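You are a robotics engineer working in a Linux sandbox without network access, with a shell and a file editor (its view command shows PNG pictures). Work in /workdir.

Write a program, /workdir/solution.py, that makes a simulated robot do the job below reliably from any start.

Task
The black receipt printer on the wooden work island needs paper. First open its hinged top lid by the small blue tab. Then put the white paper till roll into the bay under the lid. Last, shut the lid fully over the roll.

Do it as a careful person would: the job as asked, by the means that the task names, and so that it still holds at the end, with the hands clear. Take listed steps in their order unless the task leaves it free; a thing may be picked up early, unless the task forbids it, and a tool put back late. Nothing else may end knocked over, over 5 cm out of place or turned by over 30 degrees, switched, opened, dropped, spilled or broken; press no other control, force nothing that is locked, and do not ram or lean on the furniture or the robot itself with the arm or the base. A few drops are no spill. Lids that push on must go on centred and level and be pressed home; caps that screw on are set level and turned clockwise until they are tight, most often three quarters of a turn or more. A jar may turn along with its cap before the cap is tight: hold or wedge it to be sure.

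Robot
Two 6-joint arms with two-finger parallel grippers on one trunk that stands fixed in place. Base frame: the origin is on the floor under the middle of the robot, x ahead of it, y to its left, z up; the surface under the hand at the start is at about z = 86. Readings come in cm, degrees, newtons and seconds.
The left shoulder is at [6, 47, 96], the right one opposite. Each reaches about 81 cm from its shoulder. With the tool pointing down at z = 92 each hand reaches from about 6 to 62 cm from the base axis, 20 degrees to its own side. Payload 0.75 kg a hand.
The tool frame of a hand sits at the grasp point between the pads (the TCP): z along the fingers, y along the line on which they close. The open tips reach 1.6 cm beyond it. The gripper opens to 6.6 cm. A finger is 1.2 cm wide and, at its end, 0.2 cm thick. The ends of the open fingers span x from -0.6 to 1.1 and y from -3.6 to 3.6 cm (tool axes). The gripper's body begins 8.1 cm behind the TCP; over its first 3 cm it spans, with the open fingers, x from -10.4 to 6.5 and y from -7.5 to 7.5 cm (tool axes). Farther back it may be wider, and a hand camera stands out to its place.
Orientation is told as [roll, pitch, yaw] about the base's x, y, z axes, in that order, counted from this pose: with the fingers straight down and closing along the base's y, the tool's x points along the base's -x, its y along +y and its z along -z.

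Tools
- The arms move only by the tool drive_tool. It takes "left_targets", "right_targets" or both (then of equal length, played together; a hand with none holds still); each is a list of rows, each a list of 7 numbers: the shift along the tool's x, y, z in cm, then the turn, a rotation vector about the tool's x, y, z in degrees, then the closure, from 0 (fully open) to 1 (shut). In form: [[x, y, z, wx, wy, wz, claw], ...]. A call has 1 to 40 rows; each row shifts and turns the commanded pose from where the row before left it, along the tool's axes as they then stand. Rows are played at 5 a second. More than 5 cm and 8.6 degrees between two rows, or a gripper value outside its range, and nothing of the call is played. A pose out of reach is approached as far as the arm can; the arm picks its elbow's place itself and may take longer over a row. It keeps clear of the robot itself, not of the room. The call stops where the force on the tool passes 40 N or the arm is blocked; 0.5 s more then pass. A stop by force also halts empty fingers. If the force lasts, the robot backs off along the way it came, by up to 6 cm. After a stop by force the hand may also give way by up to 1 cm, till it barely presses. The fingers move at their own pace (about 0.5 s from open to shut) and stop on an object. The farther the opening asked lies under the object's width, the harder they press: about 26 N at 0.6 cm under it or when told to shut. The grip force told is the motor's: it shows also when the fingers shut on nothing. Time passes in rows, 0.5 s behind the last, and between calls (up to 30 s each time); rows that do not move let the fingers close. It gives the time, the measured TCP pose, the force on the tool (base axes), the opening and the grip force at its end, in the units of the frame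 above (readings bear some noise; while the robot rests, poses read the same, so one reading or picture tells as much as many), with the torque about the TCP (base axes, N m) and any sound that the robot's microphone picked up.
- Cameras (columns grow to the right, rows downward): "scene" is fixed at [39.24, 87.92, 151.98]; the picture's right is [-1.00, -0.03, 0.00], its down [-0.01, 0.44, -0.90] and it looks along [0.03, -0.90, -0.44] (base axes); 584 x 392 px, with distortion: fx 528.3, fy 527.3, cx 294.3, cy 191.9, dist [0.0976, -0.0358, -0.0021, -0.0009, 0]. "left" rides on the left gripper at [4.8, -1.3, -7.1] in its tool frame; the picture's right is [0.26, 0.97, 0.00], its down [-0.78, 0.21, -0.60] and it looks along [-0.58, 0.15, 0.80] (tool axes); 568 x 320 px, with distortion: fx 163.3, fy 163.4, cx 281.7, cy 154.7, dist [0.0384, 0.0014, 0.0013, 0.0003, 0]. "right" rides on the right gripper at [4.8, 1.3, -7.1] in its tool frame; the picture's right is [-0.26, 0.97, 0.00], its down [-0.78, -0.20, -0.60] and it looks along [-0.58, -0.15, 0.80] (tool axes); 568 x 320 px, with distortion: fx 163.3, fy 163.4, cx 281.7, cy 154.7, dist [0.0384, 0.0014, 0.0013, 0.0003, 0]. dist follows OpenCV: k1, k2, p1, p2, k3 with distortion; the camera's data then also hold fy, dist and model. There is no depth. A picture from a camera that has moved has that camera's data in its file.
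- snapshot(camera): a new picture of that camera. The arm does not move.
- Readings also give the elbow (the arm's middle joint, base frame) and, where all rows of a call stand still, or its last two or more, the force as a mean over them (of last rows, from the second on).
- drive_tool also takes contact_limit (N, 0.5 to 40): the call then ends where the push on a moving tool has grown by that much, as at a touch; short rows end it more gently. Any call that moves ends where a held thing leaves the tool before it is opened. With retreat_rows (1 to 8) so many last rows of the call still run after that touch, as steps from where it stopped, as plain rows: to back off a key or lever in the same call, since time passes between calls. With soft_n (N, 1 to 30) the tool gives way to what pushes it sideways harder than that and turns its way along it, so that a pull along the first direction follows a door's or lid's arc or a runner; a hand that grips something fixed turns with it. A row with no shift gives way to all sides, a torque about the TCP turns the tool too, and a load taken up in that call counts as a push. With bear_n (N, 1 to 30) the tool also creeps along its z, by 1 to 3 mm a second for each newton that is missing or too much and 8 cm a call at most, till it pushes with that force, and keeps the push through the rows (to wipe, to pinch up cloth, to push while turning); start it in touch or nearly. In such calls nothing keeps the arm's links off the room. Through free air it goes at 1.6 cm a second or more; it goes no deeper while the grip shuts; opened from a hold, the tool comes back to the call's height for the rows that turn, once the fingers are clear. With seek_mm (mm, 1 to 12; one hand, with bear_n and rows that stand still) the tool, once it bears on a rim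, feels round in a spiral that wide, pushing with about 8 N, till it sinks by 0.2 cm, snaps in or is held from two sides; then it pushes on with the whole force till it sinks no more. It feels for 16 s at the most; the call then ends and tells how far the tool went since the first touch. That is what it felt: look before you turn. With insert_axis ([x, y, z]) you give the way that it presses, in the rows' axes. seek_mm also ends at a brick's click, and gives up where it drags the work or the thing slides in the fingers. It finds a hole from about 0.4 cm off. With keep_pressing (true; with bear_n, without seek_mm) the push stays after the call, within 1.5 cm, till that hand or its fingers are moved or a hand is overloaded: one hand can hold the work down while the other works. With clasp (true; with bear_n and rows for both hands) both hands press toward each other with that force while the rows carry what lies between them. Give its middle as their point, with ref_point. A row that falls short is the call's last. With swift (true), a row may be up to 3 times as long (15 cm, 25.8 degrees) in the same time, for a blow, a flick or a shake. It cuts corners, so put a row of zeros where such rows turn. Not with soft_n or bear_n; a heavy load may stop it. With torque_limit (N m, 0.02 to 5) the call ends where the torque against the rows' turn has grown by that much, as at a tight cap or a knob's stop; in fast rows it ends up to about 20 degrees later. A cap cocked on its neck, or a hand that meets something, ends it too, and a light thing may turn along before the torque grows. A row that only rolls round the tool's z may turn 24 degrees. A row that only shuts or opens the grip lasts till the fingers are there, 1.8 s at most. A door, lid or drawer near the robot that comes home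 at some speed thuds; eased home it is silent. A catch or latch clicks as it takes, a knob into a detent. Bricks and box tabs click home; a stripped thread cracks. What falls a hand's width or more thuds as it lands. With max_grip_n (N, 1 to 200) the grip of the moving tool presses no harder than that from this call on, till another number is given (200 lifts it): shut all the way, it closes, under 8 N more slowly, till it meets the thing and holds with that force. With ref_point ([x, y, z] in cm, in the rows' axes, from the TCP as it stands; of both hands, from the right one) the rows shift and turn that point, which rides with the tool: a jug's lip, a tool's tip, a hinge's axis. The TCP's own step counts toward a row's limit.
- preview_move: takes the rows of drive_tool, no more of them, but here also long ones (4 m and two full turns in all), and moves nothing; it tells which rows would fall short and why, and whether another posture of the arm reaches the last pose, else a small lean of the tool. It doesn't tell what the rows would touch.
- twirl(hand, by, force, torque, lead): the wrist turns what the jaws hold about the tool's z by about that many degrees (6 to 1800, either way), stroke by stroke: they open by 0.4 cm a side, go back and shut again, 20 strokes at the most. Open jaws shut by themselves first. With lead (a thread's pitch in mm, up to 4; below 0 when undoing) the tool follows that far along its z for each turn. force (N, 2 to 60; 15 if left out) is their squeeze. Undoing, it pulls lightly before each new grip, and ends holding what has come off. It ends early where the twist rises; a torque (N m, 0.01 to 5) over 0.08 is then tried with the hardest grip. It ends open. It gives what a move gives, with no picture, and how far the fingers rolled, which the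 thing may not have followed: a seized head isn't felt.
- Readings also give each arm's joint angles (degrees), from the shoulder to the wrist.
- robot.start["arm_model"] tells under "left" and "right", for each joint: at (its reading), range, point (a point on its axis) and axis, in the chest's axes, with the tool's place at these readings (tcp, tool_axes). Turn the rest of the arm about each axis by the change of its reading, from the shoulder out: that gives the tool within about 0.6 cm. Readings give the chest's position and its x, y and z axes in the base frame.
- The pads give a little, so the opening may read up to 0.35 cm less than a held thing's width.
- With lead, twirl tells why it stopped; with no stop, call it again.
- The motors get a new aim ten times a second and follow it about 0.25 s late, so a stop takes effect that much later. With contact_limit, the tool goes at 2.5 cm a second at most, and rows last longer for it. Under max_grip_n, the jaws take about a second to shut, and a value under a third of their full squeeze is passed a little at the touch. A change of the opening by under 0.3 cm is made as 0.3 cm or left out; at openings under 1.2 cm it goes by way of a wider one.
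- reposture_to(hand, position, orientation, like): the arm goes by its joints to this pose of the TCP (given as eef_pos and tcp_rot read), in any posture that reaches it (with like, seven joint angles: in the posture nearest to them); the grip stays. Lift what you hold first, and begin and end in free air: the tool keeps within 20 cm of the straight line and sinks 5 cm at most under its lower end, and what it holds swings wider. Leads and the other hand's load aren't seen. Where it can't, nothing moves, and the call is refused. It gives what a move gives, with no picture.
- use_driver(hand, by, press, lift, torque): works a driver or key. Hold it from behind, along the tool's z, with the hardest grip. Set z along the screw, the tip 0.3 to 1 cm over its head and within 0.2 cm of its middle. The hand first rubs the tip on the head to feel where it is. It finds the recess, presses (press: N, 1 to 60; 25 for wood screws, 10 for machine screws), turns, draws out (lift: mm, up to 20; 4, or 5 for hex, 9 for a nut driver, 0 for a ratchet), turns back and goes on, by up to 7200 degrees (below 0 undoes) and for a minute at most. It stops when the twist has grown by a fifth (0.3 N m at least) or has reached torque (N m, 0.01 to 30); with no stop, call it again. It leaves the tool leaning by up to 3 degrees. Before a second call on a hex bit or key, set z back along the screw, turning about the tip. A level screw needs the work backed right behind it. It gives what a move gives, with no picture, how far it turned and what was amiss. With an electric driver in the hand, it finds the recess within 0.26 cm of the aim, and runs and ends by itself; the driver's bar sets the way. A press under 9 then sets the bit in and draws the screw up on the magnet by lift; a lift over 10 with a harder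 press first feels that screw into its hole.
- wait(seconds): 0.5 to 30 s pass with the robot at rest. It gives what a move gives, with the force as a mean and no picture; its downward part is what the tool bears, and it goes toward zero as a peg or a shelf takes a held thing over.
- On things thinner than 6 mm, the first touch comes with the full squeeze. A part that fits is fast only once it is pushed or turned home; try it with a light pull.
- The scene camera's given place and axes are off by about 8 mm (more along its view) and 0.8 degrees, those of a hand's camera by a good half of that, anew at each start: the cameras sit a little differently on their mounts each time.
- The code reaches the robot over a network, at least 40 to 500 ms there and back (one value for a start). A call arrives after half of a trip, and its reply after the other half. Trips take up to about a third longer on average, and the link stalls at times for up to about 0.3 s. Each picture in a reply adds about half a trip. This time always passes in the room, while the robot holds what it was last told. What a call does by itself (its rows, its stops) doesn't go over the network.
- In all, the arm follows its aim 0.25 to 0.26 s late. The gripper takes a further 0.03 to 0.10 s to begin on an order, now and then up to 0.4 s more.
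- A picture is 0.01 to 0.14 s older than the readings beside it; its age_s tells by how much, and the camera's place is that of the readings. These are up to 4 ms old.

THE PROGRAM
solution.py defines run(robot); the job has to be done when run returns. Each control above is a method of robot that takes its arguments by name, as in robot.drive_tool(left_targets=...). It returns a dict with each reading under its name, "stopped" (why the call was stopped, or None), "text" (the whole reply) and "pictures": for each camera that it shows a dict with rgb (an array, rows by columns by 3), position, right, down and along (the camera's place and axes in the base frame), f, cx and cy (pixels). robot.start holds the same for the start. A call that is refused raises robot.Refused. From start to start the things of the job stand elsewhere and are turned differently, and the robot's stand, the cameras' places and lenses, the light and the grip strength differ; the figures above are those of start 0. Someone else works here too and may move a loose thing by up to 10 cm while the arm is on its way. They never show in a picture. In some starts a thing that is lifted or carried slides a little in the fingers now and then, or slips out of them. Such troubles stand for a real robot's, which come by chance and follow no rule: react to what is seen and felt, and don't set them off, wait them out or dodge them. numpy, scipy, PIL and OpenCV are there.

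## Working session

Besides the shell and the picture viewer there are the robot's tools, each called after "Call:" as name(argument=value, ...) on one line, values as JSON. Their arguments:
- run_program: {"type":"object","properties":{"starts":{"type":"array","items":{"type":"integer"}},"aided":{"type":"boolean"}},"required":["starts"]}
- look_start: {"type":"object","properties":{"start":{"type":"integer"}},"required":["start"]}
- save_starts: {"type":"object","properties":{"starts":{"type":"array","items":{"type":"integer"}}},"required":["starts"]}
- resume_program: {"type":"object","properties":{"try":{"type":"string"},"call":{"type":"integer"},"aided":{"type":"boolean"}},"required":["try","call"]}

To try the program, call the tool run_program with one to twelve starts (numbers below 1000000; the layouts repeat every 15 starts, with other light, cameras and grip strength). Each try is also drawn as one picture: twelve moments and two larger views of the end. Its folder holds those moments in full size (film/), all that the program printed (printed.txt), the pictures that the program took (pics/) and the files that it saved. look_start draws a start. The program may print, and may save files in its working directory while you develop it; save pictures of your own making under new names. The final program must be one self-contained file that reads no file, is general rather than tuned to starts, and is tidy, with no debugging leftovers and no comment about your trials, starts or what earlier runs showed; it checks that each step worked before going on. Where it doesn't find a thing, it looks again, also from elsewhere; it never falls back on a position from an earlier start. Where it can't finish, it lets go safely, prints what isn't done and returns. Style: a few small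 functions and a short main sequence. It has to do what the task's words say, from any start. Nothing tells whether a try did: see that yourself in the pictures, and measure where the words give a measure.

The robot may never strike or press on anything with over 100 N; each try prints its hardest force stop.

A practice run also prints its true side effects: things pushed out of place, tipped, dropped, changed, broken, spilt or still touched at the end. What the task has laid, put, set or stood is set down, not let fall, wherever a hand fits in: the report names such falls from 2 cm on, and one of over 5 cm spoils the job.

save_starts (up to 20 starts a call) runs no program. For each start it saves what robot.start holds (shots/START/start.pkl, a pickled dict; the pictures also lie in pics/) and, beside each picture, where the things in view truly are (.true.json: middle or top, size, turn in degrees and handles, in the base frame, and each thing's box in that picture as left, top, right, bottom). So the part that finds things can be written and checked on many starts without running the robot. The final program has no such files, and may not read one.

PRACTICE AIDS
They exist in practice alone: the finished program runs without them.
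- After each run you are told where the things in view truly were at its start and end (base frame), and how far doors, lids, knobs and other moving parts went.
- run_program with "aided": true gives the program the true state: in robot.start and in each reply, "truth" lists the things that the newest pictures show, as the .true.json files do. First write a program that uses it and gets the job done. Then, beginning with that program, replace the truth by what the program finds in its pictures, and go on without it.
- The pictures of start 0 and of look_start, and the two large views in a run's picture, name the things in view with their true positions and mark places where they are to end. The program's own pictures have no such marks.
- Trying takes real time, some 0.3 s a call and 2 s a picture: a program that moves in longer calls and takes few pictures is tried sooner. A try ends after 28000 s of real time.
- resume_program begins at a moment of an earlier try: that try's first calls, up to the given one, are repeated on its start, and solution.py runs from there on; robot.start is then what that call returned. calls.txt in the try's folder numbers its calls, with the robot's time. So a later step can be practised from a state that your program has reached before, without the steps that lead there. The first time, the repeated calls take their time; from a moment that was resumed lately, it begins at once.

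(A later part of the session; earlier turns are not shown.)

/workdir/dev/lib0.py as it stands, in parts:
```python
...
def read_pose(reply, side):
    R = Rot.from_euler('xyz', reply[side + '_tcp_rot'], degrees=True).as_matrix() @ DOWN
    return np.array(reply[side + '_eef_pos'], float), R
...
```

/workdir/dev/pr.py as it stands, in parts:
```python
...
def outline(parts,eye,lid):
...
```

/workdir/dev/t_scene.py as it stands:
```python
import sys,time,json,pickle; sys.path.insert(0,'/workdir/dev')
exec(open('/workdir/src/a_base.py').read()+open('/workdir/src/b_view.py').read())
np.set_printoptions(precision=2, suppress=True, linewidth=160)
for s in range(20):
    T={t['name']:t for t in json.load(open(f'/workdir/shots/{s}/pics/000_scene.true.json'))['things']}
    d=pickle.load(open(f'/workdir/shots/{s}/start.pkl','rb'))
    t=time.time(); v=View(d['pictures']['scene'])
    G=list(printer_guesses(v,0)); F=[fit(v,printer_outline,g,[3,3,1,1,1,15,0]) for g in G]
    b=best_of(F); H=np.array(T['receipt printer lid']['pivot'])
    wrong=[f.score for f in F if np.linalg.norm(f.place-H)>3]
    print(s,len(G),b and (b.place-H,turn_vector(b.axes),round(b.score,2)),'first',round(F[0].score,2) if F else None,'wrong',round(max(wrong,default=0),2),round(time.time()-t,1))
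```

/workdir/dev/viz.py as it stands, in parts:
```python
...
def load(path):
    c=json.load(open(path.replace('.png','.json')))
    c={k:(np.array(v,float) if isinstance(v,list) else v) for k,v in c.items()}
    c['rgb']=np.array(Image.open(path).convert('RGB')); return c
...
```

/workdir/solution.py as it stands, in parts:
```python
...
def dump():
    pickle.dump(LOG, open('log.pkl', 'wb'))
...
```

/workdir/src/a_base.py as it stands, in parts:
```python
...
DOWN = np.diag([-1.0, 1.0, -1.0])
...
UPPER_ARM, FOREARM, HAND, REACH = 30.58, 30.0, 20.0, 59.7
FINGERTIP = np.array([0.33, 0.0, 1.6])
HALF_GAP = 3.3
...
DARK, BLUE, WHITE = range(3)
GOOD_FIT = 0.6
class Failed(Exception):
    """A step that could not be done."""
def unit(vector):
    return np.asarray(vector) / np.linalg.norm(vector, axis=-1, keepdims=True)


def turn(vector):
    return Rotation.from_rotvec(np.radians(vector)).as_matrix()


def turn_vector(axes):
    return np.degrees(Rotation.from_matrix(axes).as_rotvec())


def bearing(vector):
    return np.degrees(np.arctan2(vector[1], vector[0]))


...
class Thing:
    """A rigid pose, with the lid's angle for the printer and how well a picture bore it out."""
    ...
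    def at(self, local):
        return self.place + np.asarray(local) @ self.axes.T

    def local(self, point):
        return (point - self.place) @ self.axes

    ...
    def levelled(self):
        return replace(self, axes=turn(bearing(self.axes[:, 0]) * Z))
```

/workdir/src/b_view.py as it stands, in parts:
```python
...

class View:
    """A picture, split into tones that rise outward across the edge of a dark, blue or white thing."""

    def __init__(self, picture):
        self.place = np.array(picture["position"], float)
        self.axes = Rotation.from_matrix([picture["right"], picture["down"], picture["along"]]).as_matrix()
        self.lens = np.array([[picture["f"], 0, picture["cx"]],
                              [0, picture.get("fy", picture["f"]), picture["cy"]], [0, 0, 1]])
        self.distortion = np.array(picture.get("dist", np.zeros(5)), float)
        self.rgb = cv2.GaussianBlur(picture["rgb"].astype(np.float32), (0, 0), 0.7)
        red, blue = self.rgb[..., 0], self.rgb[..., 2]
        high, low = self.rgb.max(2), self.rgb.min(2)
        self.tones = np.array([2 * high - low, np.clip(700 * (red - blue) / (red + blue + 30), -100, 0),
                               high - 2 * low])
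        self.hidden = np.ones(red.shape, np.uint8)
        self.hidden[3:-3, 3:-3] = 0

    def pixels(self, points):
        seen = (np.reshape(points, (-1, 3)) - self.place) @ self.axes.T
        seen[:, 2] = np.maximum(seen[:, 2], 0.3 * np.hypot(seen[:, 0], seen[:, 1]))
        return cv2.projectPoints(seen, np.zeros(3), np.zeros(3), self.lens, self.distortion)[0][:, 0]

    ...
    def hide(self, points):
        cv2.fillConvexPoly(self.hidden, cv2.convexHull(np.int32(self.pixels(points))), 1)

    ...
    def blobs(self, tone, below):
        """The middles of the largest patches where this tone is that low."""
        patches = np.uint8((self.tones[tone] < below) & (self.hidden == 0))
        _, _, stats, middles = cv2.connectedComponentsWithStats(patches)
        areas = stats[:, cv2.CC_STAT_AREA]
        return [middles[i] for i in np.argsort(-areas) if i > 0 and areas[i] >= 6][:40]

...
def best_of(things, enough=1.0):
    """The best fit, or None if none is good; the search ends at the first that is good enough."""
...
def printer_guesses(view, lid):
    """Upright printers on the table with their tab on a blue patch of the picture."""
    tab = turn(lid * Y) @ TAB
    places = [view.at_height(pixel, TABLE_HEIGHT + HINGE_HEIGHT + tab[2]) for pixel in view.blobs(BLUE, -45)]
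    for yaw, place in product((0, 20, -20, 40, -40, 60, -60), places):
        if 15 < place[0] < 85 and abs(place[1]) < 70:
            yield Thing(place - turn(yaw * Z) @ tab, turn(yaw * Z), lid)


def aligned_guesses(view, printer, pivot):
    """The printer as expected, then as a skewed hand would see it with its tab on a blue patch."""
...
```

```bash
cd /workdir; python3 - <<'E'
import re
s=open('src/b_view.py').read()
old=s[s.index('        self.rgb = cv2.GaussianBlur'):s.index('        self.hidden = np.ones')]
new='''        rgb = white_balanced(cv2.GaussianBlur(picture["rgb"].astype(np.float32), (0, 0), 0.7))
        red, blue, high, low = rgb[..., 0], rgb[..., 2], rgb.max(2), rgb.min(2)
        self.tones = np.array([2 * high - low, np.clip(700 * (red - blue) / (red + blue + 30), -130, -20),
                               high - 2 * low])
'''
s=s.replace(old,new)
s=s.replace('''class View:
''','''def white_balanced(rgb):
    """Takes the colour cast out, going by the dark and dull pixels."""
    high, low = rgb.max(2), rgb.min(2)
    dull = rgb[(high > 20) & (high < 100) & (low > 0.55 * high)]
    grey = np.median(dull, axis=0) if len(dull) else np.ones(3)
    return rgb * grey.mean() / grey


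class View:
''')
s=s.replace('view.blobs(BLUE, -45)','view.blobs(BLUE, -80)')
open('src/b_view.py','w').write(s)
E
python3 dev/t_scene.py
cat > src/c_arm.py <<'E'
# ---------------------------------------------------------------- moving

def forearm_axes(joints):
    return turn(joints[0] * Z) @ turn((joints[1] + joints[2]) * Y)


def split_move(start, end, claw):
    """Rows of drive_tool from one tool pose to another."""
    shift, spin = end.place - start.place, turn_vector(start.axes.T @ end.axes)
    count = int(max(np.linalg.norm(shift) / 4.8, np.linalg.norm(spin) / 8.4)) + 1
    return [[*(shift / count @ start.axes @ turn(spin * i / count)), *(spin / count), claw] for i in range(count)]


class Arm:
    """One arm, led by goals: the TCP's place, then the tool's swing, tilt and roll.

    With these three at zero the tool points down; tilt leans it away from the shoulder and swing
    turns it out of the arm's plane. Two errors are made up for: the joints trail their command
    by their friction, and the true hand is turned and shifted against its readings.
    """

    def __init__(self, robot, side):
        self.robot, self.side, self.reply = robot, side, robot.start
        self.shoulder = np.array([6.0, 47.0 if side == "left" else -47.0, 96.0])
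        self.claw = 0.0
        self.skew, self.shift, self.lens_shift = np.zeros((3, 3))
        self.finger_score = GOOD_FIT
        self.extra_lag = np.zeros((2, 3))
        self.restart()
        self.home = self.goal

    def restart(self):
        """Take the measured pose as the commanded one."""
        self.command = self.reading()
        self.held = self.joints(self.command)
        self.heading, self.droop = np.zeros((2, 3))
        angles = getattr(self, "goal", np.zeros(6))[3:]
        self.goal = np.r_[self.command.place + self.shift, angles]

    def read(self, name):
        return self.reply[f"{self.side}_{name}"]

    def reading(self):
        axes = Rotation.from_euler("xyz", self.read("tcp_rot"), degrees=True).as_matrix() @ DOWN
        return Thing(np.array(self.read("eef_pos"), float), axes)

    def tool(self):
        """Where the hand truly is."""
        read = self.reading()
        return Thing(read.place + self.shift, self.skewing(read) @ read.axes)

    def joints(self, tool):
        """The waist, shoulder and elbow angles that go with a tool pose."""
        wrist = tool.at(-HAND * Z) - self.shoulder
        cosine = (wrist @ wrist - UPPER_ARM ** 2 - FOREARM ** 2) / (2 * UPPER_ARM * FOREARM)
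        elbow = np.arccos(np.clip(cosine, -1, 1))
        inner = np.arctan2(FOREARM * np.sin(elbow), UPPER_ARM + FOREARM * np.cos(elbow))
        return np.r_[bearing(wrist), np.degrees([np.arctan2(np.hypot(*wrist[:2]), wrist[2]) - inner, elbow])]

    def wrist(self, joints):
        upper = turn(joints[0] * Z) @ turn(joints[1] * Y)
        return self.shoulder + UPPER_ARM * upper[:, 2] + FOREARM * forearm_axes(joints)[:, 2]

    def wrist_axes(self, tool):
        _, across, along = forearm_axes(self.joints(tool)).T
        pitch = np.cross(along, tool.axes[:, 2])
        return np.c_[along, unit(pitch * np.sign(pitch @ across) + 0.1 * across), tool.axes[:, 2]]

    def skewing(self, tool):
        return turn(self.wrist_axes(tool) @ self.skew)

    def facing(self, place):
        return bearing(place - self.shift - self.shoulder)

    def axes_for(self, goal):
        swing, tilt, roll = goal[3:]
        return turn((self.facing(goal[:3]) + swing) * Z) @ turn(-tilt * Y) @ DOWN @ turn(roll * Z)

    def reading_for(self, goal):
        """What the arm must read at a goal. The skew is left in where the wrist is nearly straight."""
        axes = self.axes_for(goal)
        tool = Thing(goal[:3] - self.shift, axes)
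        along, _, tip = self.wrist_axes(tool).T
        share = np.clip(3 * np.linalg.norm(np.cross(along, tip)) - 0.7, 0, 1)
        for _ in range(3):
            tool.axes = turn(-share * self.wrist_axes(tool) @ self.skew) @ axes
        return tool

    def stretch(self, goal):
        return np.linalg.norm(self.reading_for(goal).at(-HAND * Z) - self.shoulder)

    def pose(self, place, tilt, swing=0.0, roll=0.0, point=np.zeros(3)):
        """The goal that puts a point of the tool at a place, with more tilt if the reach needs it."""
        for tilt in np.arange(tilt, max(tilt, 85) + 0.1, 0.5):
            goal = np.r_[place, swing, tilt, roll]
            for _ in range(2):
                tool = self.reading_for(goal)
                goal[:3] = place - self.skewing(tool) @ tool.axes @ point
            if self.stretch(goal) <= REACH:
                break
        return goal

    def lag(self, joints, heading):
        """How far each joint trails its command when it last moved that way."""
        lever = np.hypot(*(self.wrist(joints) - self.shoulder)[:2])
        usual = np.where(heading > 0, [0.3, 0.3, 0.35], [-0.3, -0.042 * lever, -0.7])
        return abs(heading) * (usual + np.where(heading > 0, *self.extra_lag))

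    def commands_for(self, goal):
        """The tool poses to command for the next goal on a path; joints take up their slack first."""
        tool = self.reading_for(goal)
        joints = self.joints(replace(tool, place=tool.place - self.droop))
        moving = abs(joints - self.held) > 0.04
        heading = np.where(moving, np.sign(joints - self.held), self.heading)
        stops = [self.held] if np.any(heading != self.heading) else []
        self.held, self.heading = np.where(moving, joints, self.held), heading
        for stop in stops + [self.held]:
            led = stop + self.lag(stop, heading)
            axes = forearm_axes(led) @ forearm_axes(joints).T @ tool.axes
            yield Thing(self.wrist(led) + HAND * axes[:, 2], axes)

    def drive(self, rows, **options):
        for first in range(0, len(rows), 40):
            chunk = np.array(rows[first:first + 40], float).tolist()
            self.reply = self.robot.drive_tool(**{f"{self.side}_targets": chunk}, **options)
            if self.reply["stopped"]:
                self.restart()
                return False
        return True

    def move(self, *goals, speed=2.5):
        """Go through the goals in straight lines, at that many cm a row. False if something stopped it."""
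        rows = []
        for goal in goals:
            gap = goal - self.goal
            count = int(max(np.linalg.norm(gap[:3]) / speed, np.linalg.norm(gap[3:]) / min(7, 6 * speed))) + 1
            for share in np.linspace(0, 1, count + 1)[1:]:
                for command in self.commands_for(self.goal + share * gap):
                    rows += split_move(self.command, command, self.claw)
                    self.command = command
            self.goal = goal
        return self.drive(rows)

    def settle(self, tolerance=0.12):
        """In free air, close in on the goal by the readings."""
        for _ in range(4):
            read, wanted = self.reading(), self.reading_for(self.goal)
            self.held = self.joints(read)
            lag = self.joints(self.command) - self.held
            surprise = np.clip(lag - self.lag(self.held, self.heading), -0.6, 0.6)
            self.extra_lag += surprise * [self.heading > 0, self.heading < 0]
            self.droop = HAND * (read.axes - wanted.axes)[:, 2]
            if np.linalg.norm(read.place - wanted.place) < tolerance or not self.move(self.goal):
                break

    def grip(self, claw, **options):
        self.claw = claw
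        return self.drive([[0, 0, 0, 0, 0, 0, claw]] * 3, **options)

    def look(self):
        """A view from the hand's camera at its true place, with the fingers left out."""
        self.reply = self.robot.snapshot(camera=self.side)
        view, read = View(self.reply["pictures"][self.side]), self.reading()
        view.place, view.axes = read.local(view.place), view.axes @ read.axes
        if self.read("opening") > 6.5:
            guess = Thing(-self.lens_shift, np.eye(3))
            fingers = fit(view, finger_outline, guess, [0.5, 0.5, 0.5, 0, 0, 0, 0])
            if fingers.score > self.finger_score:
                self.lens_shift, self.finger_score = -fingers.place, fingers.score
        view.place += self.lens_shift
        finger = np.array([(-0.6, -0.5, 2.1), (1.3, -0.5, 2.1), (1.3, 0.6, 2.1), (2.7, 2.3, -3.8),
                           (-1.7, -0.1, -4.0), (-2.3, 0.0, -6.5), (3.2, 3.2, -5.0)])
        for side in (-1, 1):
            view.hide((finger + Y * self.read("opening") / 2) * [1, side, 1])
        tool = self.tool()
        view.place, view.axes = tool.at(view.place), view.axes @ tool.axes.T
        return view

    def calibrate(self, seen, known):
        """Learn the hand's skew and shift from a thing of known pose and the pose it was seen in."""
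        tool, axes = self.tool(), self.wrist_axes(self.reading())
        spin = turn_vector(known.axes @ seen.axes.T)
        self.skew = self.skew + np.linalg.solve(axes.T @ axes + 0.02 * np.eye(3), axes.T @ spin)
        change = known.at(seen.local(tool.place)) - tool.place
        self.shift, self.goal = self.shift + change, self.goal + np.r_[change, 0, 0, 0]


E
cat > src/d_job1.py <<'E'
# ---------------------------------------------------------------- the job

class Job:
    def __init__(self, robot):
        self.robot = robot
        self.left, self.right = Arm(robot, "left"), Arm(robot, "right")
        self.printer = None

    def scene(self):
        return View(self.robot.snapshot(camera="scene")["pictures"]["scene"])

    def find_printer(self):
        view = View(self.robot.start["pictures"]["scene"])
        spread = [3, 3, 1, 1, 1, 15, 0]
        found = best_of((fit(view, printer_outline, guess, spread) for guess in printer_guesses(view, 0.0)), 0.8)
        self.printer = found.levelled()

    def sight(self, arm, lids=None, skew=2.0):
        """Look at the printer from where the hand is, to learn the hand's true pose and the lid's angle."""
        view, pivot = arm.look(), arm.tool().place
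        guesses = (guess for lid in lids or [self.printer.lid]
                   for guess in aligned_guesses(view, replace(self.printer, lid=lid), pivot))
        spread = [2, 2, 2, skew, skew, skew, 5]
        seen = best_of((fit(view, printer_outline, guess, spread, pivot) for guess in guesses), 0.85)
        if seen:
            arm.calibrate(seen, self.printer)
            self.printer.lid = seen.lid
        return seen is not None

    def survey(self, arm):
        side = np.sign(arm.shoulder[1])
        for x, y, z, tilt in ((-28, 8, 12, 25), (-31, 3, 15, 25), (-27, 14, 14, 20)):
            arm.move(arm.pose(self.printer.at([x, side * y, z]), tilt))
            if self.sight(arm, skew=6.0):
                return
        raise Failed(f"the {arm.side} hand's camera does not find the printer")

    def open_lid(self):
        left, right, printer = self.left, self.right, self.printer
        pad = FINGERTIP + HALF_GAP * Y

        def fork(local, swing=-20.0):
            return left.pose(printer.at(local), 85, swing, -90, pad)

        def tray(height):
            return right.pose(printer.at([-25, -3, -7.1 + height]), 32, 0, 90, FINGERTIP)

        self.survey(right)
        right.move(right.pose(printer.at([-27, -22, 14]), 20))
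        self.survey(left)
        left.move(left.pose(printer.at([-22, 12, 6]), 85, 0, -90, pad), fork([-20, 7, 1]))
        self.sight(left)
        right.claw = 1.0
        right.move(tray(12), tray(3))
        right.move(tray(-2.8), speed=0.8)
        left.move(fork([-18.8, 5, -1.5]), speed=1.5)
        left.settle(0.3)
        left.move(fork([-15.9, -0.4, -1.5]), speed=0.8)
        left.settle(0.25)
        left.look()

        def arc(angle):
            return fork(turn(angle * Y) @ [-15.9, -0.4, -0.1], -20 + 20 * np.clip((angle - 20) / 50, 0, 1))

        for a in (0, 6, 10, 14, 18, 22, 26):
            left.move(arc(a), speed=0.5)
        self.scene()
        left.move(*map(arc, range(30, 93, 6)), arc(92), speed=1.0)
        left.settle(0.3)
        self.scene()
        left.look()
        right.move(tray(12), right.pose(printer.at([-27, -22, 14]), 20))
        left.move(left.pose(printer.at([-14, 9, 15]), 85, 0, -90, pad), left.pose(printer.at([-22, 8, 12]), 30))
        self.sight(left, [91])


def run(robot):
    job = Job(robot)
    job.find_printer()
    job.open_lid()
E
cat > dev/debug.py <<'E'


# ================= development logging =================
import pickle
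np.set_printoptions(precision=2, suppress=True, linewidth=200)
LOG = []
_drive, _look, _fit, _cal, _run = Arm.drive, Arm.look, fit, Arm.calibrate, run
def _truth(r):
    T = {t['name']: t for t in r.get('truth', [])}
    return ' '.join(f"{k.split()[-1]}:{t.get('now', '')}{t.get('centre')}{t.get('tilt', '')}" for k, t in T.items())
def drive(self, rows, **o):
    goal = self.goal.copy(); cmd = self.command
    ok = _drive(self, rows, **o)
    r = self.reply
    extra = [l for l in r['text'].split('\n') if not l.startswith(('t:', 'left', 'right', 'chest'))]
    print(f"{self.side[0]} t{r['t']:.1f} n{len(rows)} goal{goal.round(1)} err{self.tool().place - goal[:3]} F{np.round(self.read('wrist_force'))} o{self.read('opening')} q{np.round(self.read('joint angles'))[3:6]}", extra or '', r['stopped'] or '')
    if not ok: print('   STOPPED cmd', cmd.place, 'read', self.reading().place)
    LOG.append(dict(kind='drive', side=self.side, goal=goal, cmd=(cmd.place, cmd.axes), r={k: v for k, v in r.items() if k != 'pictures'}))
    return ok
def look(self):
    v = _look(self)
    t = self.tool()
    print(f"  look {self.side} #{len([l for l in LOG if l['kind'] == 'look'])} lens{self.lens_shift} {self.finger_score:.2f}", _truth(self.reply))
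    LOG.append(dict(kind='look', side=self.side, place=v.place, axes=v.axes, hidden=np.packbits(v.hidden), tool=(t.place, t.axes), r=self.reply))
    return v
def fit(view, outline, guess, *a, **k):
    t = _fit(view, outline, guess, *a, **k)
    if outline is not finger_outline:
        if t.score > .4: print(f"    fit {outline.__name__[:4]} {t.score:.2f} at{t.place} d{t.place - guess.place} r{turn_vector(t.axes @ guess.axes.T).round(1)} lid {t.lid:.1f}")
        LOG.append(dict(kind='fit', what=outline.__name__, guess=vars(guess).copy(), thing=vars(t).copy()))
    return t
def calibrate(self, seen, known):
    s = self.shift
    _cal(self, seen, known)
    print(f"    cal {self.side} skew{self.skew.round(1)} shift{self.shift} change{self.shift - s}")
_scene = Job.scene
def scene(self):
    r = self.robot.snapshot(camera="scene")
    print('  scene', _truth(r))
    v = View(r["pictures"]["scene"])
    LOG.append(dict(kind='look', side='scene', place=v.place, axes=v.axes, hidden=np.packbits(v.hidden), r=r))
    return v
Arm.drive, Arm.look, Arm.calibrate, Job.scene = drive, look, calibrate, scene
def run(robot):
    try:
        _run(robot)
    finally:
        pickle.dump(LOG, open('log.pkl', 'wb'))
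E
cat src/a_base.py src/b_view.py src/c_arm.py src/d_job1.py dev/debug.py > solution.py; python3 -c "
import solution as s, numpy as np
for rl in (90,-90):
  R=s.turn(-42*s.Z)@s.turn(-85*s.Y)@s.DOWN@s.turn(rl*s.Z); print(rl,R)
  R=s.turn(55*s.Z)@s.turn(-32*s.Y)@s.DOWN@s.turn(rl*s.Z); print(rl,R[:,0])
"
```

```text
0 7 (array([ 0.27, -0.67,  0.  ]), array([ 0.08, -0.02,  0.43]), np.float64(0.86)) first 0.86 wrong 0.29 0.3
1 56 (array([-0.29, -1.85, -0.36]), array([-0.5 , -0.3 , -0.31]), np.float64(0.92)) first 0.92 wrong 0.33 1.9
2 7 (array([-0.54,  0.45,  0.02]), array([ 0.03, -0.08, -0.05]), np.float64(0.84)) first 0.84 wrong 0.19 0.3
3 7 (array([1.17, 1.1 , 0.04]), array([-0.14, -0.58,  0.72]), np.float64(0.88)) first 0.87 wrong 0.21 0.3
4 7 (array([-0.28,  1.64, -0.31]), array([-0.19, -0.67, -1.04]), np.float64(0.89)) first 0.88 wrong 0.16 0.3
5 7 (array([ 0.08, -0.19,  0.06]), array([ 0.15, -0.14,  0.18]), np.float64(0.72)) first 0.71 wrong 0.29 0.3
6 7 (array([ 1.05, -0.02, -0.16]), array([ 0.23, -0.27, -0.14]), np.float64(0.82)) first 0.82 wrong 0.27 0.3
7 14 (array([ 0.97, -1.61, -0.21]), array([-0.3 , -0.58,  1.04]), np.float64(0.85)) first 0.83 wrong 0.32 0.6
8 63 (array([-0.99, -0.36,  0.19]), array([-0.32,  0.04,  0.19]), np.float64(0.92)) first 0.14 wrong 0.38 2.4
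9 49 (array([-0.73,  0.17, -1.15]), array([-0.36,  0.04, -1.01]), np.float64(0.89)) first 0.89 wrong 0.52 1.9
10 42 (array([-0.06, -0.36, -1.79]), array([ 0.15, -1.05, -1.11]), np.float64(0.91)) first 0.83 wrong 0.31 1.6
11 28 (array([-1.69, -1.32, -0.98]), array([ 0.11, -0.32,  0.34]), np.float64(0.84)) first 0.19 wrong 0.33 1.1
12 7 (array([-0.37,  0.16, -1.24]), array([-0.2 ,  0.22,  0.81]), np.float64(0.91)) first 0.9 wrong 0.23 0.3
13 126 (array([-2.81,  0.9 , -0.76]), array([-0.03,  0.27,  0.98]), np.float64(0.92)) first 0.16 wrong 0.92 4.4
14 7 (array([ 0.74,  0.6 , -0.34]), array([-0.2 , -0.66, -1.15]), np.float64(0.79)) first 0.79 wrong 0.13 0.3
15 7 (array([ 0.75,  0.7 , -1.13]), array([-0.42, -0.72,  0.15]), np.float64(0.83)) first 0.83 wrong 0.21 0.3
16 70 (array([-0.31,  0.86, -2.36]), array([-0.48, -0.05, -0.17]), np.float64(0.83)) first 0.82 wrong 0.32 2.5
17 7 (array([ 0.98, -0.78, -0.46]), array([ 0.1 , -0.52, -0.52]), np.float64(0.78)) first 0.77 wrong 0.23 0.3
18 7 (array([-0.34,  0.44, -0.54]), array([-0.19, -0.17,  0.31]), np.float64(0.93)) first 0.93 wrong 0.27 0.3
19 7 (array([ 1.62, -0.11,  0.62]), array([-0.22, -0.45,  0.09]), np.float64(0.83)) first 0.81 wrong 0.23 0.3
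90 [[ 0.67  0.06  0.74]
 [ 0.74 -0.06 -0.67]
 [-0.    1.   -0.09]]
90 [-0.82  0.57 -0.  ]
-90 [[-0.67 -0.06  0.74]
 [-0.74  0.06 -0.67]
 [-0.   -1.   -0.09]]
-90 [ 0.82 -0.57 -0.  ]
```

Call:
run_program(starts=[13,0,10], aided=true)

```text
start 13: the program crashed; ended at 5 s after 2 calls; force stops 0; side effects: none; picture: runs/009_start13/film.png
truly, at the start (base frame, cm): receipt printer lid middle [57.6, 5.9, 95.5], turned to -0.0 degrees (shut 0.0, open 95.0); till roll middle [38.1, -11.4, 88.8], turned 3.0 degrees
truly, at the end (base frame, cm): receipt printer lid middle [57.6, 5.9, 95.5], turned to -0.0 degrees (shut 0.0, open 95.0); till roll middle [38.1, -11.4, 88.8], turned 3.0 degrees; receipt print button middle [55.4, -2.7, 91.9], slid to -0.0 (shut 0.0, open 0.3); receipt printer middle [51.2, 3.9, 90.4], turned -90.0 degrees; clutch bag middle [72.0, -15.0, 88.0], turned 90.0 degrees
truly, parts that move: receipt printer lid turns from 0 (shut) to 95 (open) degrees: -0 at the start, -0 to -0 on the way, -0 at the end; receipt print button slides from 0 (shut) to 3 (open) mm: -0 at the start, -0 to -0 on the way, -0 at the end
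    fit prin 0.91 at[62.58  6.37 94.97] d[-0.12  0.94 -0.43] r[-0.2  0.   0.5] lid -0.0
r t5.1 n22 goal[ 34.6  -1.9 107.    0.   25.    0. ] err[-0.14 -0.07 -0.3 ] F[ -8. -17.  -7.] o6.6 q[67. -1. 70.]  
Traceback (most recent call last):
  File "solution.py", line 614, in run
    _run(robot)
    ~~~~^^^^^^^
  File "solution.py", line 568, in run
    job.open_lid()
    ~~~~~~~~~~~~^^
  File "solution.py", line 536, in open_lid
    self.survey(right)
    ~~~~~~~~~~~^^^^^^^
  File "solution.py", line 522, in survey
    if self.sight(arm, skew=6.0):
       ~~~~~~~~~~^^^^^^^^^^^^^^^
  File "solution.py", line 508, in sight
    view, pivot = arm.look(), arm.tool().place
                  ~~~~~~~~^^
  File "solution.py", line 589, in look
    v = _look(self)
  File "solution.py", line 464, in look
    view, read = View(self.reply["pictures"][self.side]), self.reading()
                                                          ~~~~~~~~~~~~^^
  File "solution.py", line 345, in reading
    axes = Rotation.from_euler("xyz", self.read("tcp_rot"), degrees=True).as_matrix() @ DOWN
                                      ~~~~~~~~~^^^^^^^^^^^
  File "solution.py", line 342, in read
    return self.reply[f"{self.side}_{name}"]
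           ~~~~~~~~~~^^^^^^^^^^^^^^^^^^^^^^^
KeyError: 'right_tcp_rot'

start 0: the program crashed; ended at 4 s after 2 calls; force stops 0; side effects: none; picture: runs/009_start0/film.png
truly, at the start (base frame, cm): receipt printer lid middle [57.6, 0.9, 95.5], turned to -0.0 degrees (shut 0.0, open 95.0); till roll middle [52.1, -17.6, 88.8], turned 99.0 degrees; receipt print button middle [55.4, -7.7, 91.9], slid to -0.0 (shut 0.0, open 0.3); receipt printer middle [51.2, -1.1, 90.4], turned -90.0 degrees
truly, at the end (base frame, cm): receipt printer lid middle [57.6, 0.9, 95.5], turned to -0.0 degrees (shut 0.0, open 95.0); till roll middle [52.1, -17.6, 88.8], turned 99.0 degrees; receipt print button middle [55.4, -7.7, 91.9], slid to -0.0 (shut 0.0, open 0.3); receipt printer middle [51.2, -1.1, 90.4], turned -90.0 degrees; clutch bag middle [72.0, -20.0, 88.0], turned 90.0 degrees
truly, parts that move: receipt printer lid turns from 0 (shut) to 95 (open) degrees: -0 at the start, -0 to -0 on the way, -0 at the end; receipt print button slides from 0 (shut) to 3 (open) mm: -0 at the start, -0 to -0 on the way, -0 at the end
    fit prin 0.86 at[65.67  0.23 95.4 ] d[-0.09 -0.15  0.  ] r[ 0.1 -0.   0.4] lid 0.0
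r t3.9 n16 goal[ 37.7  -8.  107.4   0.   25.    0. ] err[-0.25 -0.15  0.31] F[2. 1. 6.] o6.61 q[76. -0. 68.]  
Traceback (most recent call last):
  File "solution.py", line 614, in run
    _run(robot)
    ~~~~^^^^^^^
  File "solution.py", line 568, in run
    job.open_lid()
    ~~~~~~~~~~~~^^
  File "solution.py", line 536, in open_lid
    self.survey(right)
    ~~~~~~~~~~~^^^^^^^
  File "solution.py", line 522, in survey
    if self.sight(arm, skew=6.0):
       ~~~~~~~~~~^^^^^^^^^^^^^^^
  File "solution.py", line 508, in sight
    view, pivot = arm.look(), arm.tool().place
                  ~~~~~~~~^^
  File "solution.py", line 589, in look
    v = _look(self)
  File "solution.py", line 464, in look
    view, read = View(self.reply["pictures"][self.side]), self.reading()
                                                          ~~~~~~~~~~~~^^
  File "solution.py", line 345, in reading
    axes = Rotation.from_euler("xyz", self.read("tcp_rot"), degrees=True).as_matrix() @ DOWN
                                      ~~~~~~~~~^^^^^^^^^^^
  File "solution.py", line 342, in read
    return self.reply[f"{self.side}_{name}"]
           ~~~~~~~~~~^^^^^^^^^^^^^^^^^^^^^^^
KeyError: 'right_tcp_rot'

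start 10: the program crashed; ended at 6 s after 2 calls; force stops 0; side effects: none; picture: runs/009_start10/film.png
truly, at the start (base frame, cm): receipt printer lid middle [57.6, 15.9, 95.5], turned to -0.0 degrees (shut 0.0, open 95.0); till roll middle [49.4, -16.6, 88.8], turned 7.0 degrees
truly, at the end (base frame, cm): receipt printer lid middle [57.6, 15.9, 95.5], turned to -0.0 degrees (shut 0.0, open 95.0); till roll middle [49.4, -16.6, 88.8], turned 7.0 degrees; receipt print button middle [55.4, 7.3, 91.9], slid to -0.0 (shut 0.0, open 0.3); receipt printer middle [51.2, 13.9, 90.4], turned -90.0 degrees; clutch bag middle [72.0, -5.0, 88.0], turned 90.0 degrees; leather patch middle [74.0, 25.0, 86.3], turned 90.0 degrees
truly, parts that move: receipt printer lid turns from 0 (shut) to 95 (open) degrees: -0 at the start, -0 to -0 on the way, -0 at the end; receipt print button slides from 0 (shut) to 3 (open) mm: -0 at the start, -0 to -0 on the way, -0 at the end
    fit prin 0.83 at[65.73 15.88 94.01] d[-2.01 -0.44 -1.39] r[-0.2 -1.1 -0.2] lid -0.0
r t6.0 n26 goal[ 37.7   8.  106.    0.   31.5   0. ] err[-0.2  -0.02 -0.37] F[-15. -26. -12.] o6.6 q[33. -1. 75.]  
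Traceback (most recent call last):
  File "solution.py", line 614, in run
    _run(robot)
    ~~~~^^^^^^^
  File "solution.py", line 568, in run
    job.open_lid()
    ~~~~~~~~~~~~^^
  File "solution.py", line 536, in open_lid
    self.survey(right)
    ~~~~~~~~~~~^^^^^^^
  File "solution.py", line 522, in survey
    if self.sight(arm, skew=6.0):
       ~~~~~~~~~~^^^^^^^^^^^^^^^
  File "solution.py", line 508, in sight
    view, pivot = arm.look(), arm.tool().place
                  ~~~~~~~~^^
  File "solution.py", line 589, in look
    v = _look(self)
  File "solution.py", line 464, in look
    view, read = View(self.reply["pictures"][self.side]), self.reading()
                                                          ~~~~~~~~~~~~^^
  File "solution.py", line 345, in reading
    axes = Rotation.from_euler("xyz", self.read("tcp_rot"), degrees=True).as_matrix() @ DOWN
                                      ~~~~~~~~~^^^^^^^^^^^
  File "solution.py", line 342, in read
    return self.reply[f"{self.side}_{name}"]
           ~~~~~~~~~~^^^^^^^^^^^^^^^^^^^^^^^
KeyError: 'right_tcp_rot'
```

```bash
cd /workdir; python3 - <<'E'
import pickle
L=pickle.load(open('runs/008_start1/log.pkl','rb'))
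for i,l in enumerate(L):
    if 'snap' in l: print(l['r'].keys(), l['r']['text']); break
import sys; sys.path.insert(0,'dev')
from lib0 import *
for i,l in enumerate(L):
    if 'snap' in l:
        p,R=read_pose(L[i-1]['r'],l['snap']); c=l['r']['pictures'][l['snap']]
        print((c['position']-p)@R, c['along']@R)
E
python3 - <<'E'
s=open('/workdir/src/c_arm.py').read()
s=s.replace('''        self.reply = self.robot.snapshot(camera=self.side)
        view, read = View(self.reply["pictures"][self.side]), self.reading()
''','''        view, read = View(self.robot.snapshot(camera=self.side)["pictures"][self.side]), self.reading()
''')
open('/workdir/src/c_arm.py','w').write(s)
s=open('/workdir/dev/debug.py').read()
s=s.replace('''def look(self):
    v = _look(self)
''','''class _Tap:
    def __init__(s, robot): s.robot = robot
    def __getattr__(s, n): return getattr(s.robot, n)
    def snapshot(s, **k):
        s.shot = s.robot.snapshot(**k); return s.shot
def look(self):
    v = _look(self)
''').replace("_truth(self.reply))","_truth(self.robot.shot))").replace("r=self.reply))","r=self.robot.shot))").replace("_run(robot)","_run(_Tap(robot))")
open('/workdir/dev/debug.py','w').write(s)
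E
cd /workdir; cat src/a_base.py src/b_view.py src/c_arm.py src/d_job1.py dev/debug.py > solution.py
```

```text
dict_keys(['stopped', 'text', 'taken', 'truth', 'pictures']) taken
[ 4.81 -1.39 -7.14] [-0.58  0.15  0.8 ]
[ 4.93 -1.3  -7.09] [-0.58  0.15  0.8 ]
[ 4.88 -1.3  -7.01] [-0.58  0.15  0.8 ]
[ 4.81 -1.34 -7.06] [-0.58  0.15  0.8 ]
[ 4.85 -1.38 -7.12] [-0.58  0.15  0.8 ]
[ 4.94 -1.35 -7.17] [-0.58  0.15  0.8 ]
[ 4.79 -1.34 -7.1 ] [-0.58  0.15  0.8 ]
[ 4.87  1.34 -7.06] [-0.58 -0.15  0.8 ]
[ 4.78  1.32 -7.03] [-0.58 -0.15  0.8 ]
[ 4.7   1.26 -7.05] [-0.58 -0.15  0.8 ]
[ 4.83  1.34 -7.08] [-0.58 -0.15  0.8 ]
[ 4.71  1.32 -7.08] [-0.58 -0.15  0.8 ]
[ 4.66  1.35 -7.04] [-0.58 -0.15  0.8 ]
[ 4.8   1.27 -7.13] [-0.58 -0.16  0.8 ]
```

Call:
run_program(starts=[13], aided=true)

```text
start 13: the program ran to its end; ended at 60 s after 32 calls; force stops 0; side effects: none; picture: runs/010_start13/film.png
truly, at the start (base frame, cm): receipt printer lid middle [57.6, 5.9, 95.5], turned to -0.0 degrees (shut 0.0, open 95.0); till roll middle [38.1, -11.4, 88.8], turned 3.0 degrees
truly, at the end (base frame, cm): receipt printer lid middle [66.3, 5.7, 103.1], turned to 95.0 degrees (shut 0.0, open 95.0); till roll middle [38.1, -11.4, 88.8], turned 3.0 degrees; receipt roll bay top [58.1, 5.9, 87.5], turned -92.0 degrees; receipt printer middle [51.3, 4.2, 90.4], turned -92.0 degrees; receipt print button middle [55.3, -2.6, 91.9], slid to -0.0 (shut 0.0, open 0.3); leather patch middle [74.0, 15.0, 86.3], turned 90.0 degrees; clutch bag middle [72.0, -15.0, 88.0], turned 90.0 degrees; maker stamp middle [80.0, 32.0, 96.6], slid to -0.0 (shut 0.0, open 1.6); stamp guide middle [80.0, 30.5, 91.0], turned 180.0 degrees
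truly, parts that move: receipt printer lid turns from 0 (shut) to 95 (open) degrees: -0 at the start, -0 to 95 on the way, 95 at the end; receipt print button slides from 0 (shut) to 3 (open) mm: -0 at the start, -0 to -0 on the way, -0 at the end; maker stamp slides from 0 (shut) to 16 (open) mm: -0 at the start, -0 to -0 on the way, -0 at the end
.  -1. -18.] o6.6 q[105. -45. -43.]  
l t36.1 n3 goal[ 46.6   7.1 101.1 -20.   85.  -90. ] err[-0.35 -0.1  -2.59] F[  3.  -2. -22.] o6.6 q[104. -47. -41.]  
l t37.4 n3 goal[ 46.8   7.1 102.1 -20.   85.  -90. ] err[-0.41 -0.19 -3.7 ] F[  4.  -2. -26.] o6.6 q[104. -49. -40.]  
l t38.6 n3 goal[ 47.1   7.1 103.2 -20.   85.  -90. ] err[-0.36 -0.31 -4.49] F[  9.  -6. -26.] o6.6 q[103. -50. -39.]  
l t40.0 n4 goal[ 47.4   7.1 104.3 -19.2  85.  -90. ] err[-0.23 -0.12 -0.18] F[  1.  -0. -11.] o6.6 q[101. -51. -37.]  
l t41.2 n3 goal[ 47.9   7.1 105.3 -17.6  85.  -90. ] err[-0.19 -0.15 -0.19] F[  2.   0. -10.] o6.6 q[100. -49. -34.]  
  scene lid:25.1[58.5, 6.0, 98.8] roll:[38.1, -11.4, 88.8]0 printer:[51.3, 4.3, 90.4]1 button:-0.0[55.2, -2.5, 91.9] patch:[84.0, 15.0, 86.3]0 bag:[72.0, -15.0, 88.0]0 stamp:-0.0[80.0, 32.0, 96.6] guide:[80.0, 30.5, 91.0]0
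l t47.0 n25 goal[ 62.    6.8 114.3   0.   85.  -90. ] err[-0.17 -0.48 -0.31] F[-21.  15.  -6.] o6.6 q[58. -1.  3.]  
l t48.2 n2 goal[ 62.    6.8 114.3   0.   85.  -90. ] err[-0.04 -0.29 -0.29] F[10. -9. -4.] o6.6 q[58.  4.  3.]  
l t49.0 n1 goal[ 62.    6.8 114.3   0.   85.  -90. ] err[-0.03 -0.12 -0.08] F[ 15. -10.  -3.] o6.6 q[58.  3.  3.]  
  scene lid:95.0[66.3, 5.6, 103.1] roll:[38.1, -11.4, 88.8]0 printer:[51.3, 4.3, 90.4]1 button:-0.0[55.2, -2.5, 91.9] patch:[84.0, 15.0, 86.3]0 stamp:-0.0[80.0, 32.0, 96.6] bag:[72.0, -15.0, 88.0]0 guide:[80.0, 30.5, 91.0]0 clutch:[90.0, -15.0, 88.0]0
  look left #6 lens[-0.29  0.02  0.68] 0.83 lid:95.0[66.3, 5.6, 103.1] roll:[38.1, -11.4, 88.8]0 printer:[51.3, 4.3, 90.4]1 button:-0.0[55.2, -2.5, 91.9] patch:[84.0, 15.0, 86.3]0 stamp:-0.0[80.0, 32.0, 96.6] bag:[72.0, -15.0, 88.0]0 guide:[80.0, 30.5, 91.0]0 clutch:[90.0, -15.0, 88.0]0
r t54.2 n21 goal[ 35.8 -15.9 109.    0.   20.    0. ] err[ 0.21 -0.06 -0.13] F[11. 12.  5.] o0.0 q[90. -6. 65.]  
l t60.2 n27 goal[ 40.5  14.2 107.    0.   30.    0. ] err[-0.07  0.06  0.37] F[-12.  11.  -8.] o6.6 q[83.  0. 59.]  
  look left #7 lens[-0.34  0.03  0.73] 0.86 lid:95.0[66.3, 5.7, 103.1] roll:[38.1, -11.4, 88.8]0 bay:None printer:[51.3, 4.2, 90.4]1 button:-0.0[55.3, -2.6, 91.9] patch:[74.0, 15.0, 86.3]0 bag:[72.0, -15.0, 88.0]0 stamp:-0.0[80.0, 32.0, 96.6] guide:[80.0, 30.5, 91.0]0
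    fit prin 0.65 at[61.9   6.53 94.82] d[-0.68  0.16 -0.15] r[-0.3 -0.9 -0.2] lid 93.0
    fit prin 0.64 at[61.93  6.51 94.81] d[-0.63  0.04 -0.07] r[-0.1 -1.  -0.4] lid 93.3
    cal left skew[0.2 0.6 2.6] shift[-2.85 -0.34  1.1 ] change[ 0.85 -0.28  0.52]
```

```bash
cd /workdir; cut -c1-190 runs/010_start13/printed.txt; ls runs/010_start13/pics/*.png
```

```text
    fit prin 0.91 at[62.58  6.37 94.97] d[-0.12  0.94 -0.43] r[-0.2  0.   0.5] lid -0.0
r t5.1 n22 goal[ 34.6  -1.9 107.    0.   25.    0. ] err[-0.16 -0.01 -0.27] F[ -8. -17.  -7.] o6.6 q[67. -1. 70.]  
  look right #0 lens[ 0.03  0.14 -0.06] 0.73 lid:-0.0[57.6, 5.9, 95.5] roll:[38.1, -11.4, 88.8]0 button:-0.0[55.4, -2.7, 91.9] printer:[51.2, 3.9, 90.4]1 bag:[72.0, -15.0, 88.0]0
    fit prin 0.66 at[65.8   5.77 97.42] d[ 3.22 -0.6   2.45] r[ 1.4 -5.2 -2.2] lid 1.0
    fit prin 0.67 at[65.68  5.61 97.63] d[ 1.51  0.34 -1.15] r[-0.6  0.8  0.5] lid 1.3
    cal right skew[ 5.   4.8 -2.3] shift[-1.6  -0.22  0.84] change[-1.6  -0.22  0.84]
r t7.8 n9 goal[ 35.8 -15.9 109.    0.   20.    0. ] err[ 0.21  0.   -0.18] F[11. 12.  4.] o6.6 q[90. -6. 65.]  
l t11.8 n17 goal[ 34.5  14.1 107.    0.   25.    0. ] err[-0.14  0.12  0.04] F[-9. 10. -6.] o6.6 q[94. -1. 63.]  
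  look left #1 lens[-0.29  0.02  0.68] 0.83 lid:-0.0[57.6, 5.9, 95.5] roll:[38.1, -11.4, 88.8]0 button:-0.0[55.4, -2.7, 91.9] printer:[51.2, 3.9, 90.4]1 bag:[72.0, -15.0, 88.0]0
    fit prin 0.69 at[65.5   8.2  94.06] d[ 2.92  1.83 -0.91] r[-1.3  0.2  2.9] lid -0.3
    fit prin 0.59 at[64.01  8.85 98.02] d[0.48 2.05 0.85] r[-0.7 -3.3  1.7] lid -2.9
    cal left skew[-0.3  0.8  3.1] shift[-2.63 -0.55  0.94] change[-2.63 -0.55  0.94]
l t17.5 n24 goal[ 42.1  14.5  99.4 -20.   85.  -90. ] err[0.33 0.19 0.18] F[-11.   3.   4.] o6.6 q[126. -42. -53.]  
  look left #2 lens[-0.29  0.02  0.68] 0.83 lid:-0.0[57.6, 5.9, 95.5] roll:[38.1, -11.4, 88.8]0 printer:[51.2, 3.9, 90.4]1 button:-0.0[55.4, -2.7, 91.9] patch:[84.0, 15.0, 86.3]0 bag:[72.0, 
    fit prin 0.71 at[63.78  6.31 95.07] d[ 1.2  -0.06  0.1 ] r[0.5 0.5 1. ] lid 0.0
    fit prin 0.70 at[63.74  6.36 95.08] d[ 0.71 -0.75 -0.67] r[ 0.9  2.  -1. ] lid 0.4
    cal left skew[ 0.5 -0.3  2.8] shift[-3.71 -0.06  0.58] change[-1.08  0.48 -0.36]
r t22.3 n19 goal[37.4  2.3 92.2  0.  32.  90. ] err[ 0.33 -0.35 -0.3 ] F[2. 3. 6.] o0.0 q[84. -6. 30.]  
r t24.5 n8 goal[37.4  2.3 86.4  0.  32.  90. ] err[0.58 0.65 3.9 ] F[-8. -8. 29.] o0.0 q[85. -5. 23.]  
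l t26.0 n4 goal[ 43.4  12.5  96.9 -20.   85.  -90. ] err[-0.02 -0.1   0.2 ] F[-10.   8.   4.] o6.6 q[119. -39. -52.]  
l t28.2 n8 goal[ 46.4   7.1  96.9 -20.   85.  -90. ] err[ 0.02  0.06 -0.32] F[-12.   9.   3.] o6.6 q[106. -41. -47.]  
l t29.2 n2 goal[ 46.4   7.1  96.9 -20.   85.  -90. ] err[ 0.01 -0.12 -0.23] F[ -1.  -0. -10.] o6.6 q[105. -42. -46.]  
l t30.2 n2 goal[ 46.4   7.1  96.9 -20.   85.  -90. ] err[0.37 0.32 0.22] F[12. -9. -9.] o6.6 q[105. -42. -46.]  
l t31.2 n2 goal[ 46.4   7.1  96.9 -20.   85.  -90. ] err[-0.13  0.01 -0.21] F[ 3. -1.  6.] o6.6 q[106. -42. -46.]  
l t32.2 n2 goal[ 46.4   7.1  96.9 -20.   85.  -90. ] err[-0.16 -0.02  0.19] F[  2.  -1. -11.] o6.6 q[106. -42. -46.]  
  look left #3 lens[-0.29  0.02  0.68] 0.83 lid:-0.0[57.6, 6.0, 95.5] roll:[38.1, -11.4, 88.8]0 printer:[51.2, 4.2, 90.4]1 button:-0.0[55.1, -2.5, 91.9] patch:[84.0, 15.0, 86.3]0 bag:[72.0, 
l t33.6 n3 goal[ 46.4   7.1  98.3 -20.   85.  -90. ] err[-0.17 -0.04  0.09] F[ -0.   1. -10.] o6.6 q[106. -43. -45.]  
l t35.0 n4 goal[ 46.4   7.1 100.  -20.   85.  -90. ] err[-0.24 -0.06 -1.52] F[  2.  -1. -18.] o6.6 q[105. -45. -43.]  
l t36.1 n3 goal[ 46.6   7.1 101.1 -20.   85.  -90. ] err[-0.35 -0.1  -2.59] F[  3.  -2. -22.] o6.6 q[104. -47. -41.]  
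l t37.4 n3 goal[ 46.8   7.1 102.1 -20.   85.  -90. ] err[-0.41 -0.19 -3.7 ] F[  4.  -2. -26.] o6.6 q[104. -49. -40.]  
l t38.6 n3 goal[ 47.1   7.1 103.2 -20.   85.  -90. ] err[-0.36 -0.31 -4.49] F[  9.  -6. -26.] o6.6 q[103. -50. -39.]  
l t40.0 n4 goal[ 47.4   7.1 104.3 -19.2  85.  -90. ] err[-0.23 -0.12 -0.18] F[  1.  -0. -11.] o6.6 q[101. -51. -37.]  
l t41.2 n3 goal[ 47.9   7.1 105.3 -17.6  85.  -90. ] err[-0.19 -0.15 -0.19] F[  2.   0. -10.] o6.6 q[100. -49. -34.]  
  scene lid:25.1[58.5, 6.0, 98.8] roll:[38.1, -11.4, 88.8]0 printer:[51.3, 4.3, 90.4]1 button:-0.0[55.2, -2.5, 91.9] patch:[84.0, 15.0, 86.3]0 bag:[72.0, -15.0, 88.0]0 stamp:-0.0[80.0, 32.0,
l t47.0 n25 goal[ 62.    6.8 114.3   0.   85.  -90. ] err[-0.17 -0.48 -0.31] F[-21.  15.  -6.] o6.6 q[58. -1.  3.]  
l t48.2 n2 goal[ 62.    6.8 114.3   0.   85.  -90. ] err[-0.04 -0.29 -0.29] F[10. -9. -4.] o6.6 q[58.  4.  3.]  
l t49.0 n1 goal[ 62.    6.8 114.3   0.   85.  -90. ] err[-0.03 -0.12 -0.08] F[ 15. -10.  -3.] o6.6 q[58.  3.  3.]  
  scene lid:95.0[66.3, 5.6, 103.1] roll:[38.1, -11.4, 88.8]0 printer:[51.3, 4.3, 90.4]1 button:-0.0[55.2, -2.5, 91.9] patch:[84.0, 15.0, 86.3]0 stamp:-0.0[80.0, 32.0, 96.6] bag:[72.0, -15.0,
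  look left #6 lens[-0.29  0.02  0.68] 0.83 lid:95.0[66.3, 5.6, 103.1] roll:[38.1, -11.4, 88.8]0 printer:[51.3, 4.3, 90.4]1 button:-0.0[55.2, -2.5, 91.9] patch:[84.0, 15.0, 86.3]0 stamp:-0.0
r t54.2 n21 goal[ 35.8 -15.9 109.    0.   20.    0. ] err[ 0.21 -0.06 -0.13] F[11. 12.  5.] o0.0 q[90. -6. 65.]  
l t60.2 n27 goal[ 40.5  14.2 107.    0.   30.    0. ] err[-0.07  0.06  0.37] F[-12.  11.  -8.] o6.6 q[83.  0. 59.]  
  look left #7 lens[-0.34  0.03  0.73] 0.86 lid:95.0[66.3, 5.7, 103.1] roll:[38.1, -11.4, 88.8]0 bay:None printer:[51.3, 4.2, 90.4]1 button:-0.0[55.3, -2.6, 91.9] patch:[74.0, 15.0, 86.3]0 b
    fit prin 0.65 at[61.9   6.53 94.82] d[-0.68  0.16 -0.15] r[-0.3 -0.9 -0.2] lid 93.0
    fit prin 0.64 at[61.93  6.51 94.81] d[-0.63  0.04 -0.07] r[-0.1 -1.  -0.4] lid 93.3
    cal left skew[0.2 0.6 2.6] shift[-2.85 -0.34  1.1 ] change[ 0.85 -0.28  0.52]
runs/010_start13/pics/000_left.png
runs/010_start13/pics/000_right.png
runs/010_start13/pics/000_scene.png
runs/010_start13/pics/003_right.png
runs/010_start13/pics/007_left.png
runs/010_start13/pics/010_left.png
runs/010_start13/pics/021_left.png
runs/010_start13/pics/031_scene.png
runs/010_start13/pics/036_scene.png
runs/010_start13/pics/037_left.png
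runs/010_start13/pics/042_left.png
```

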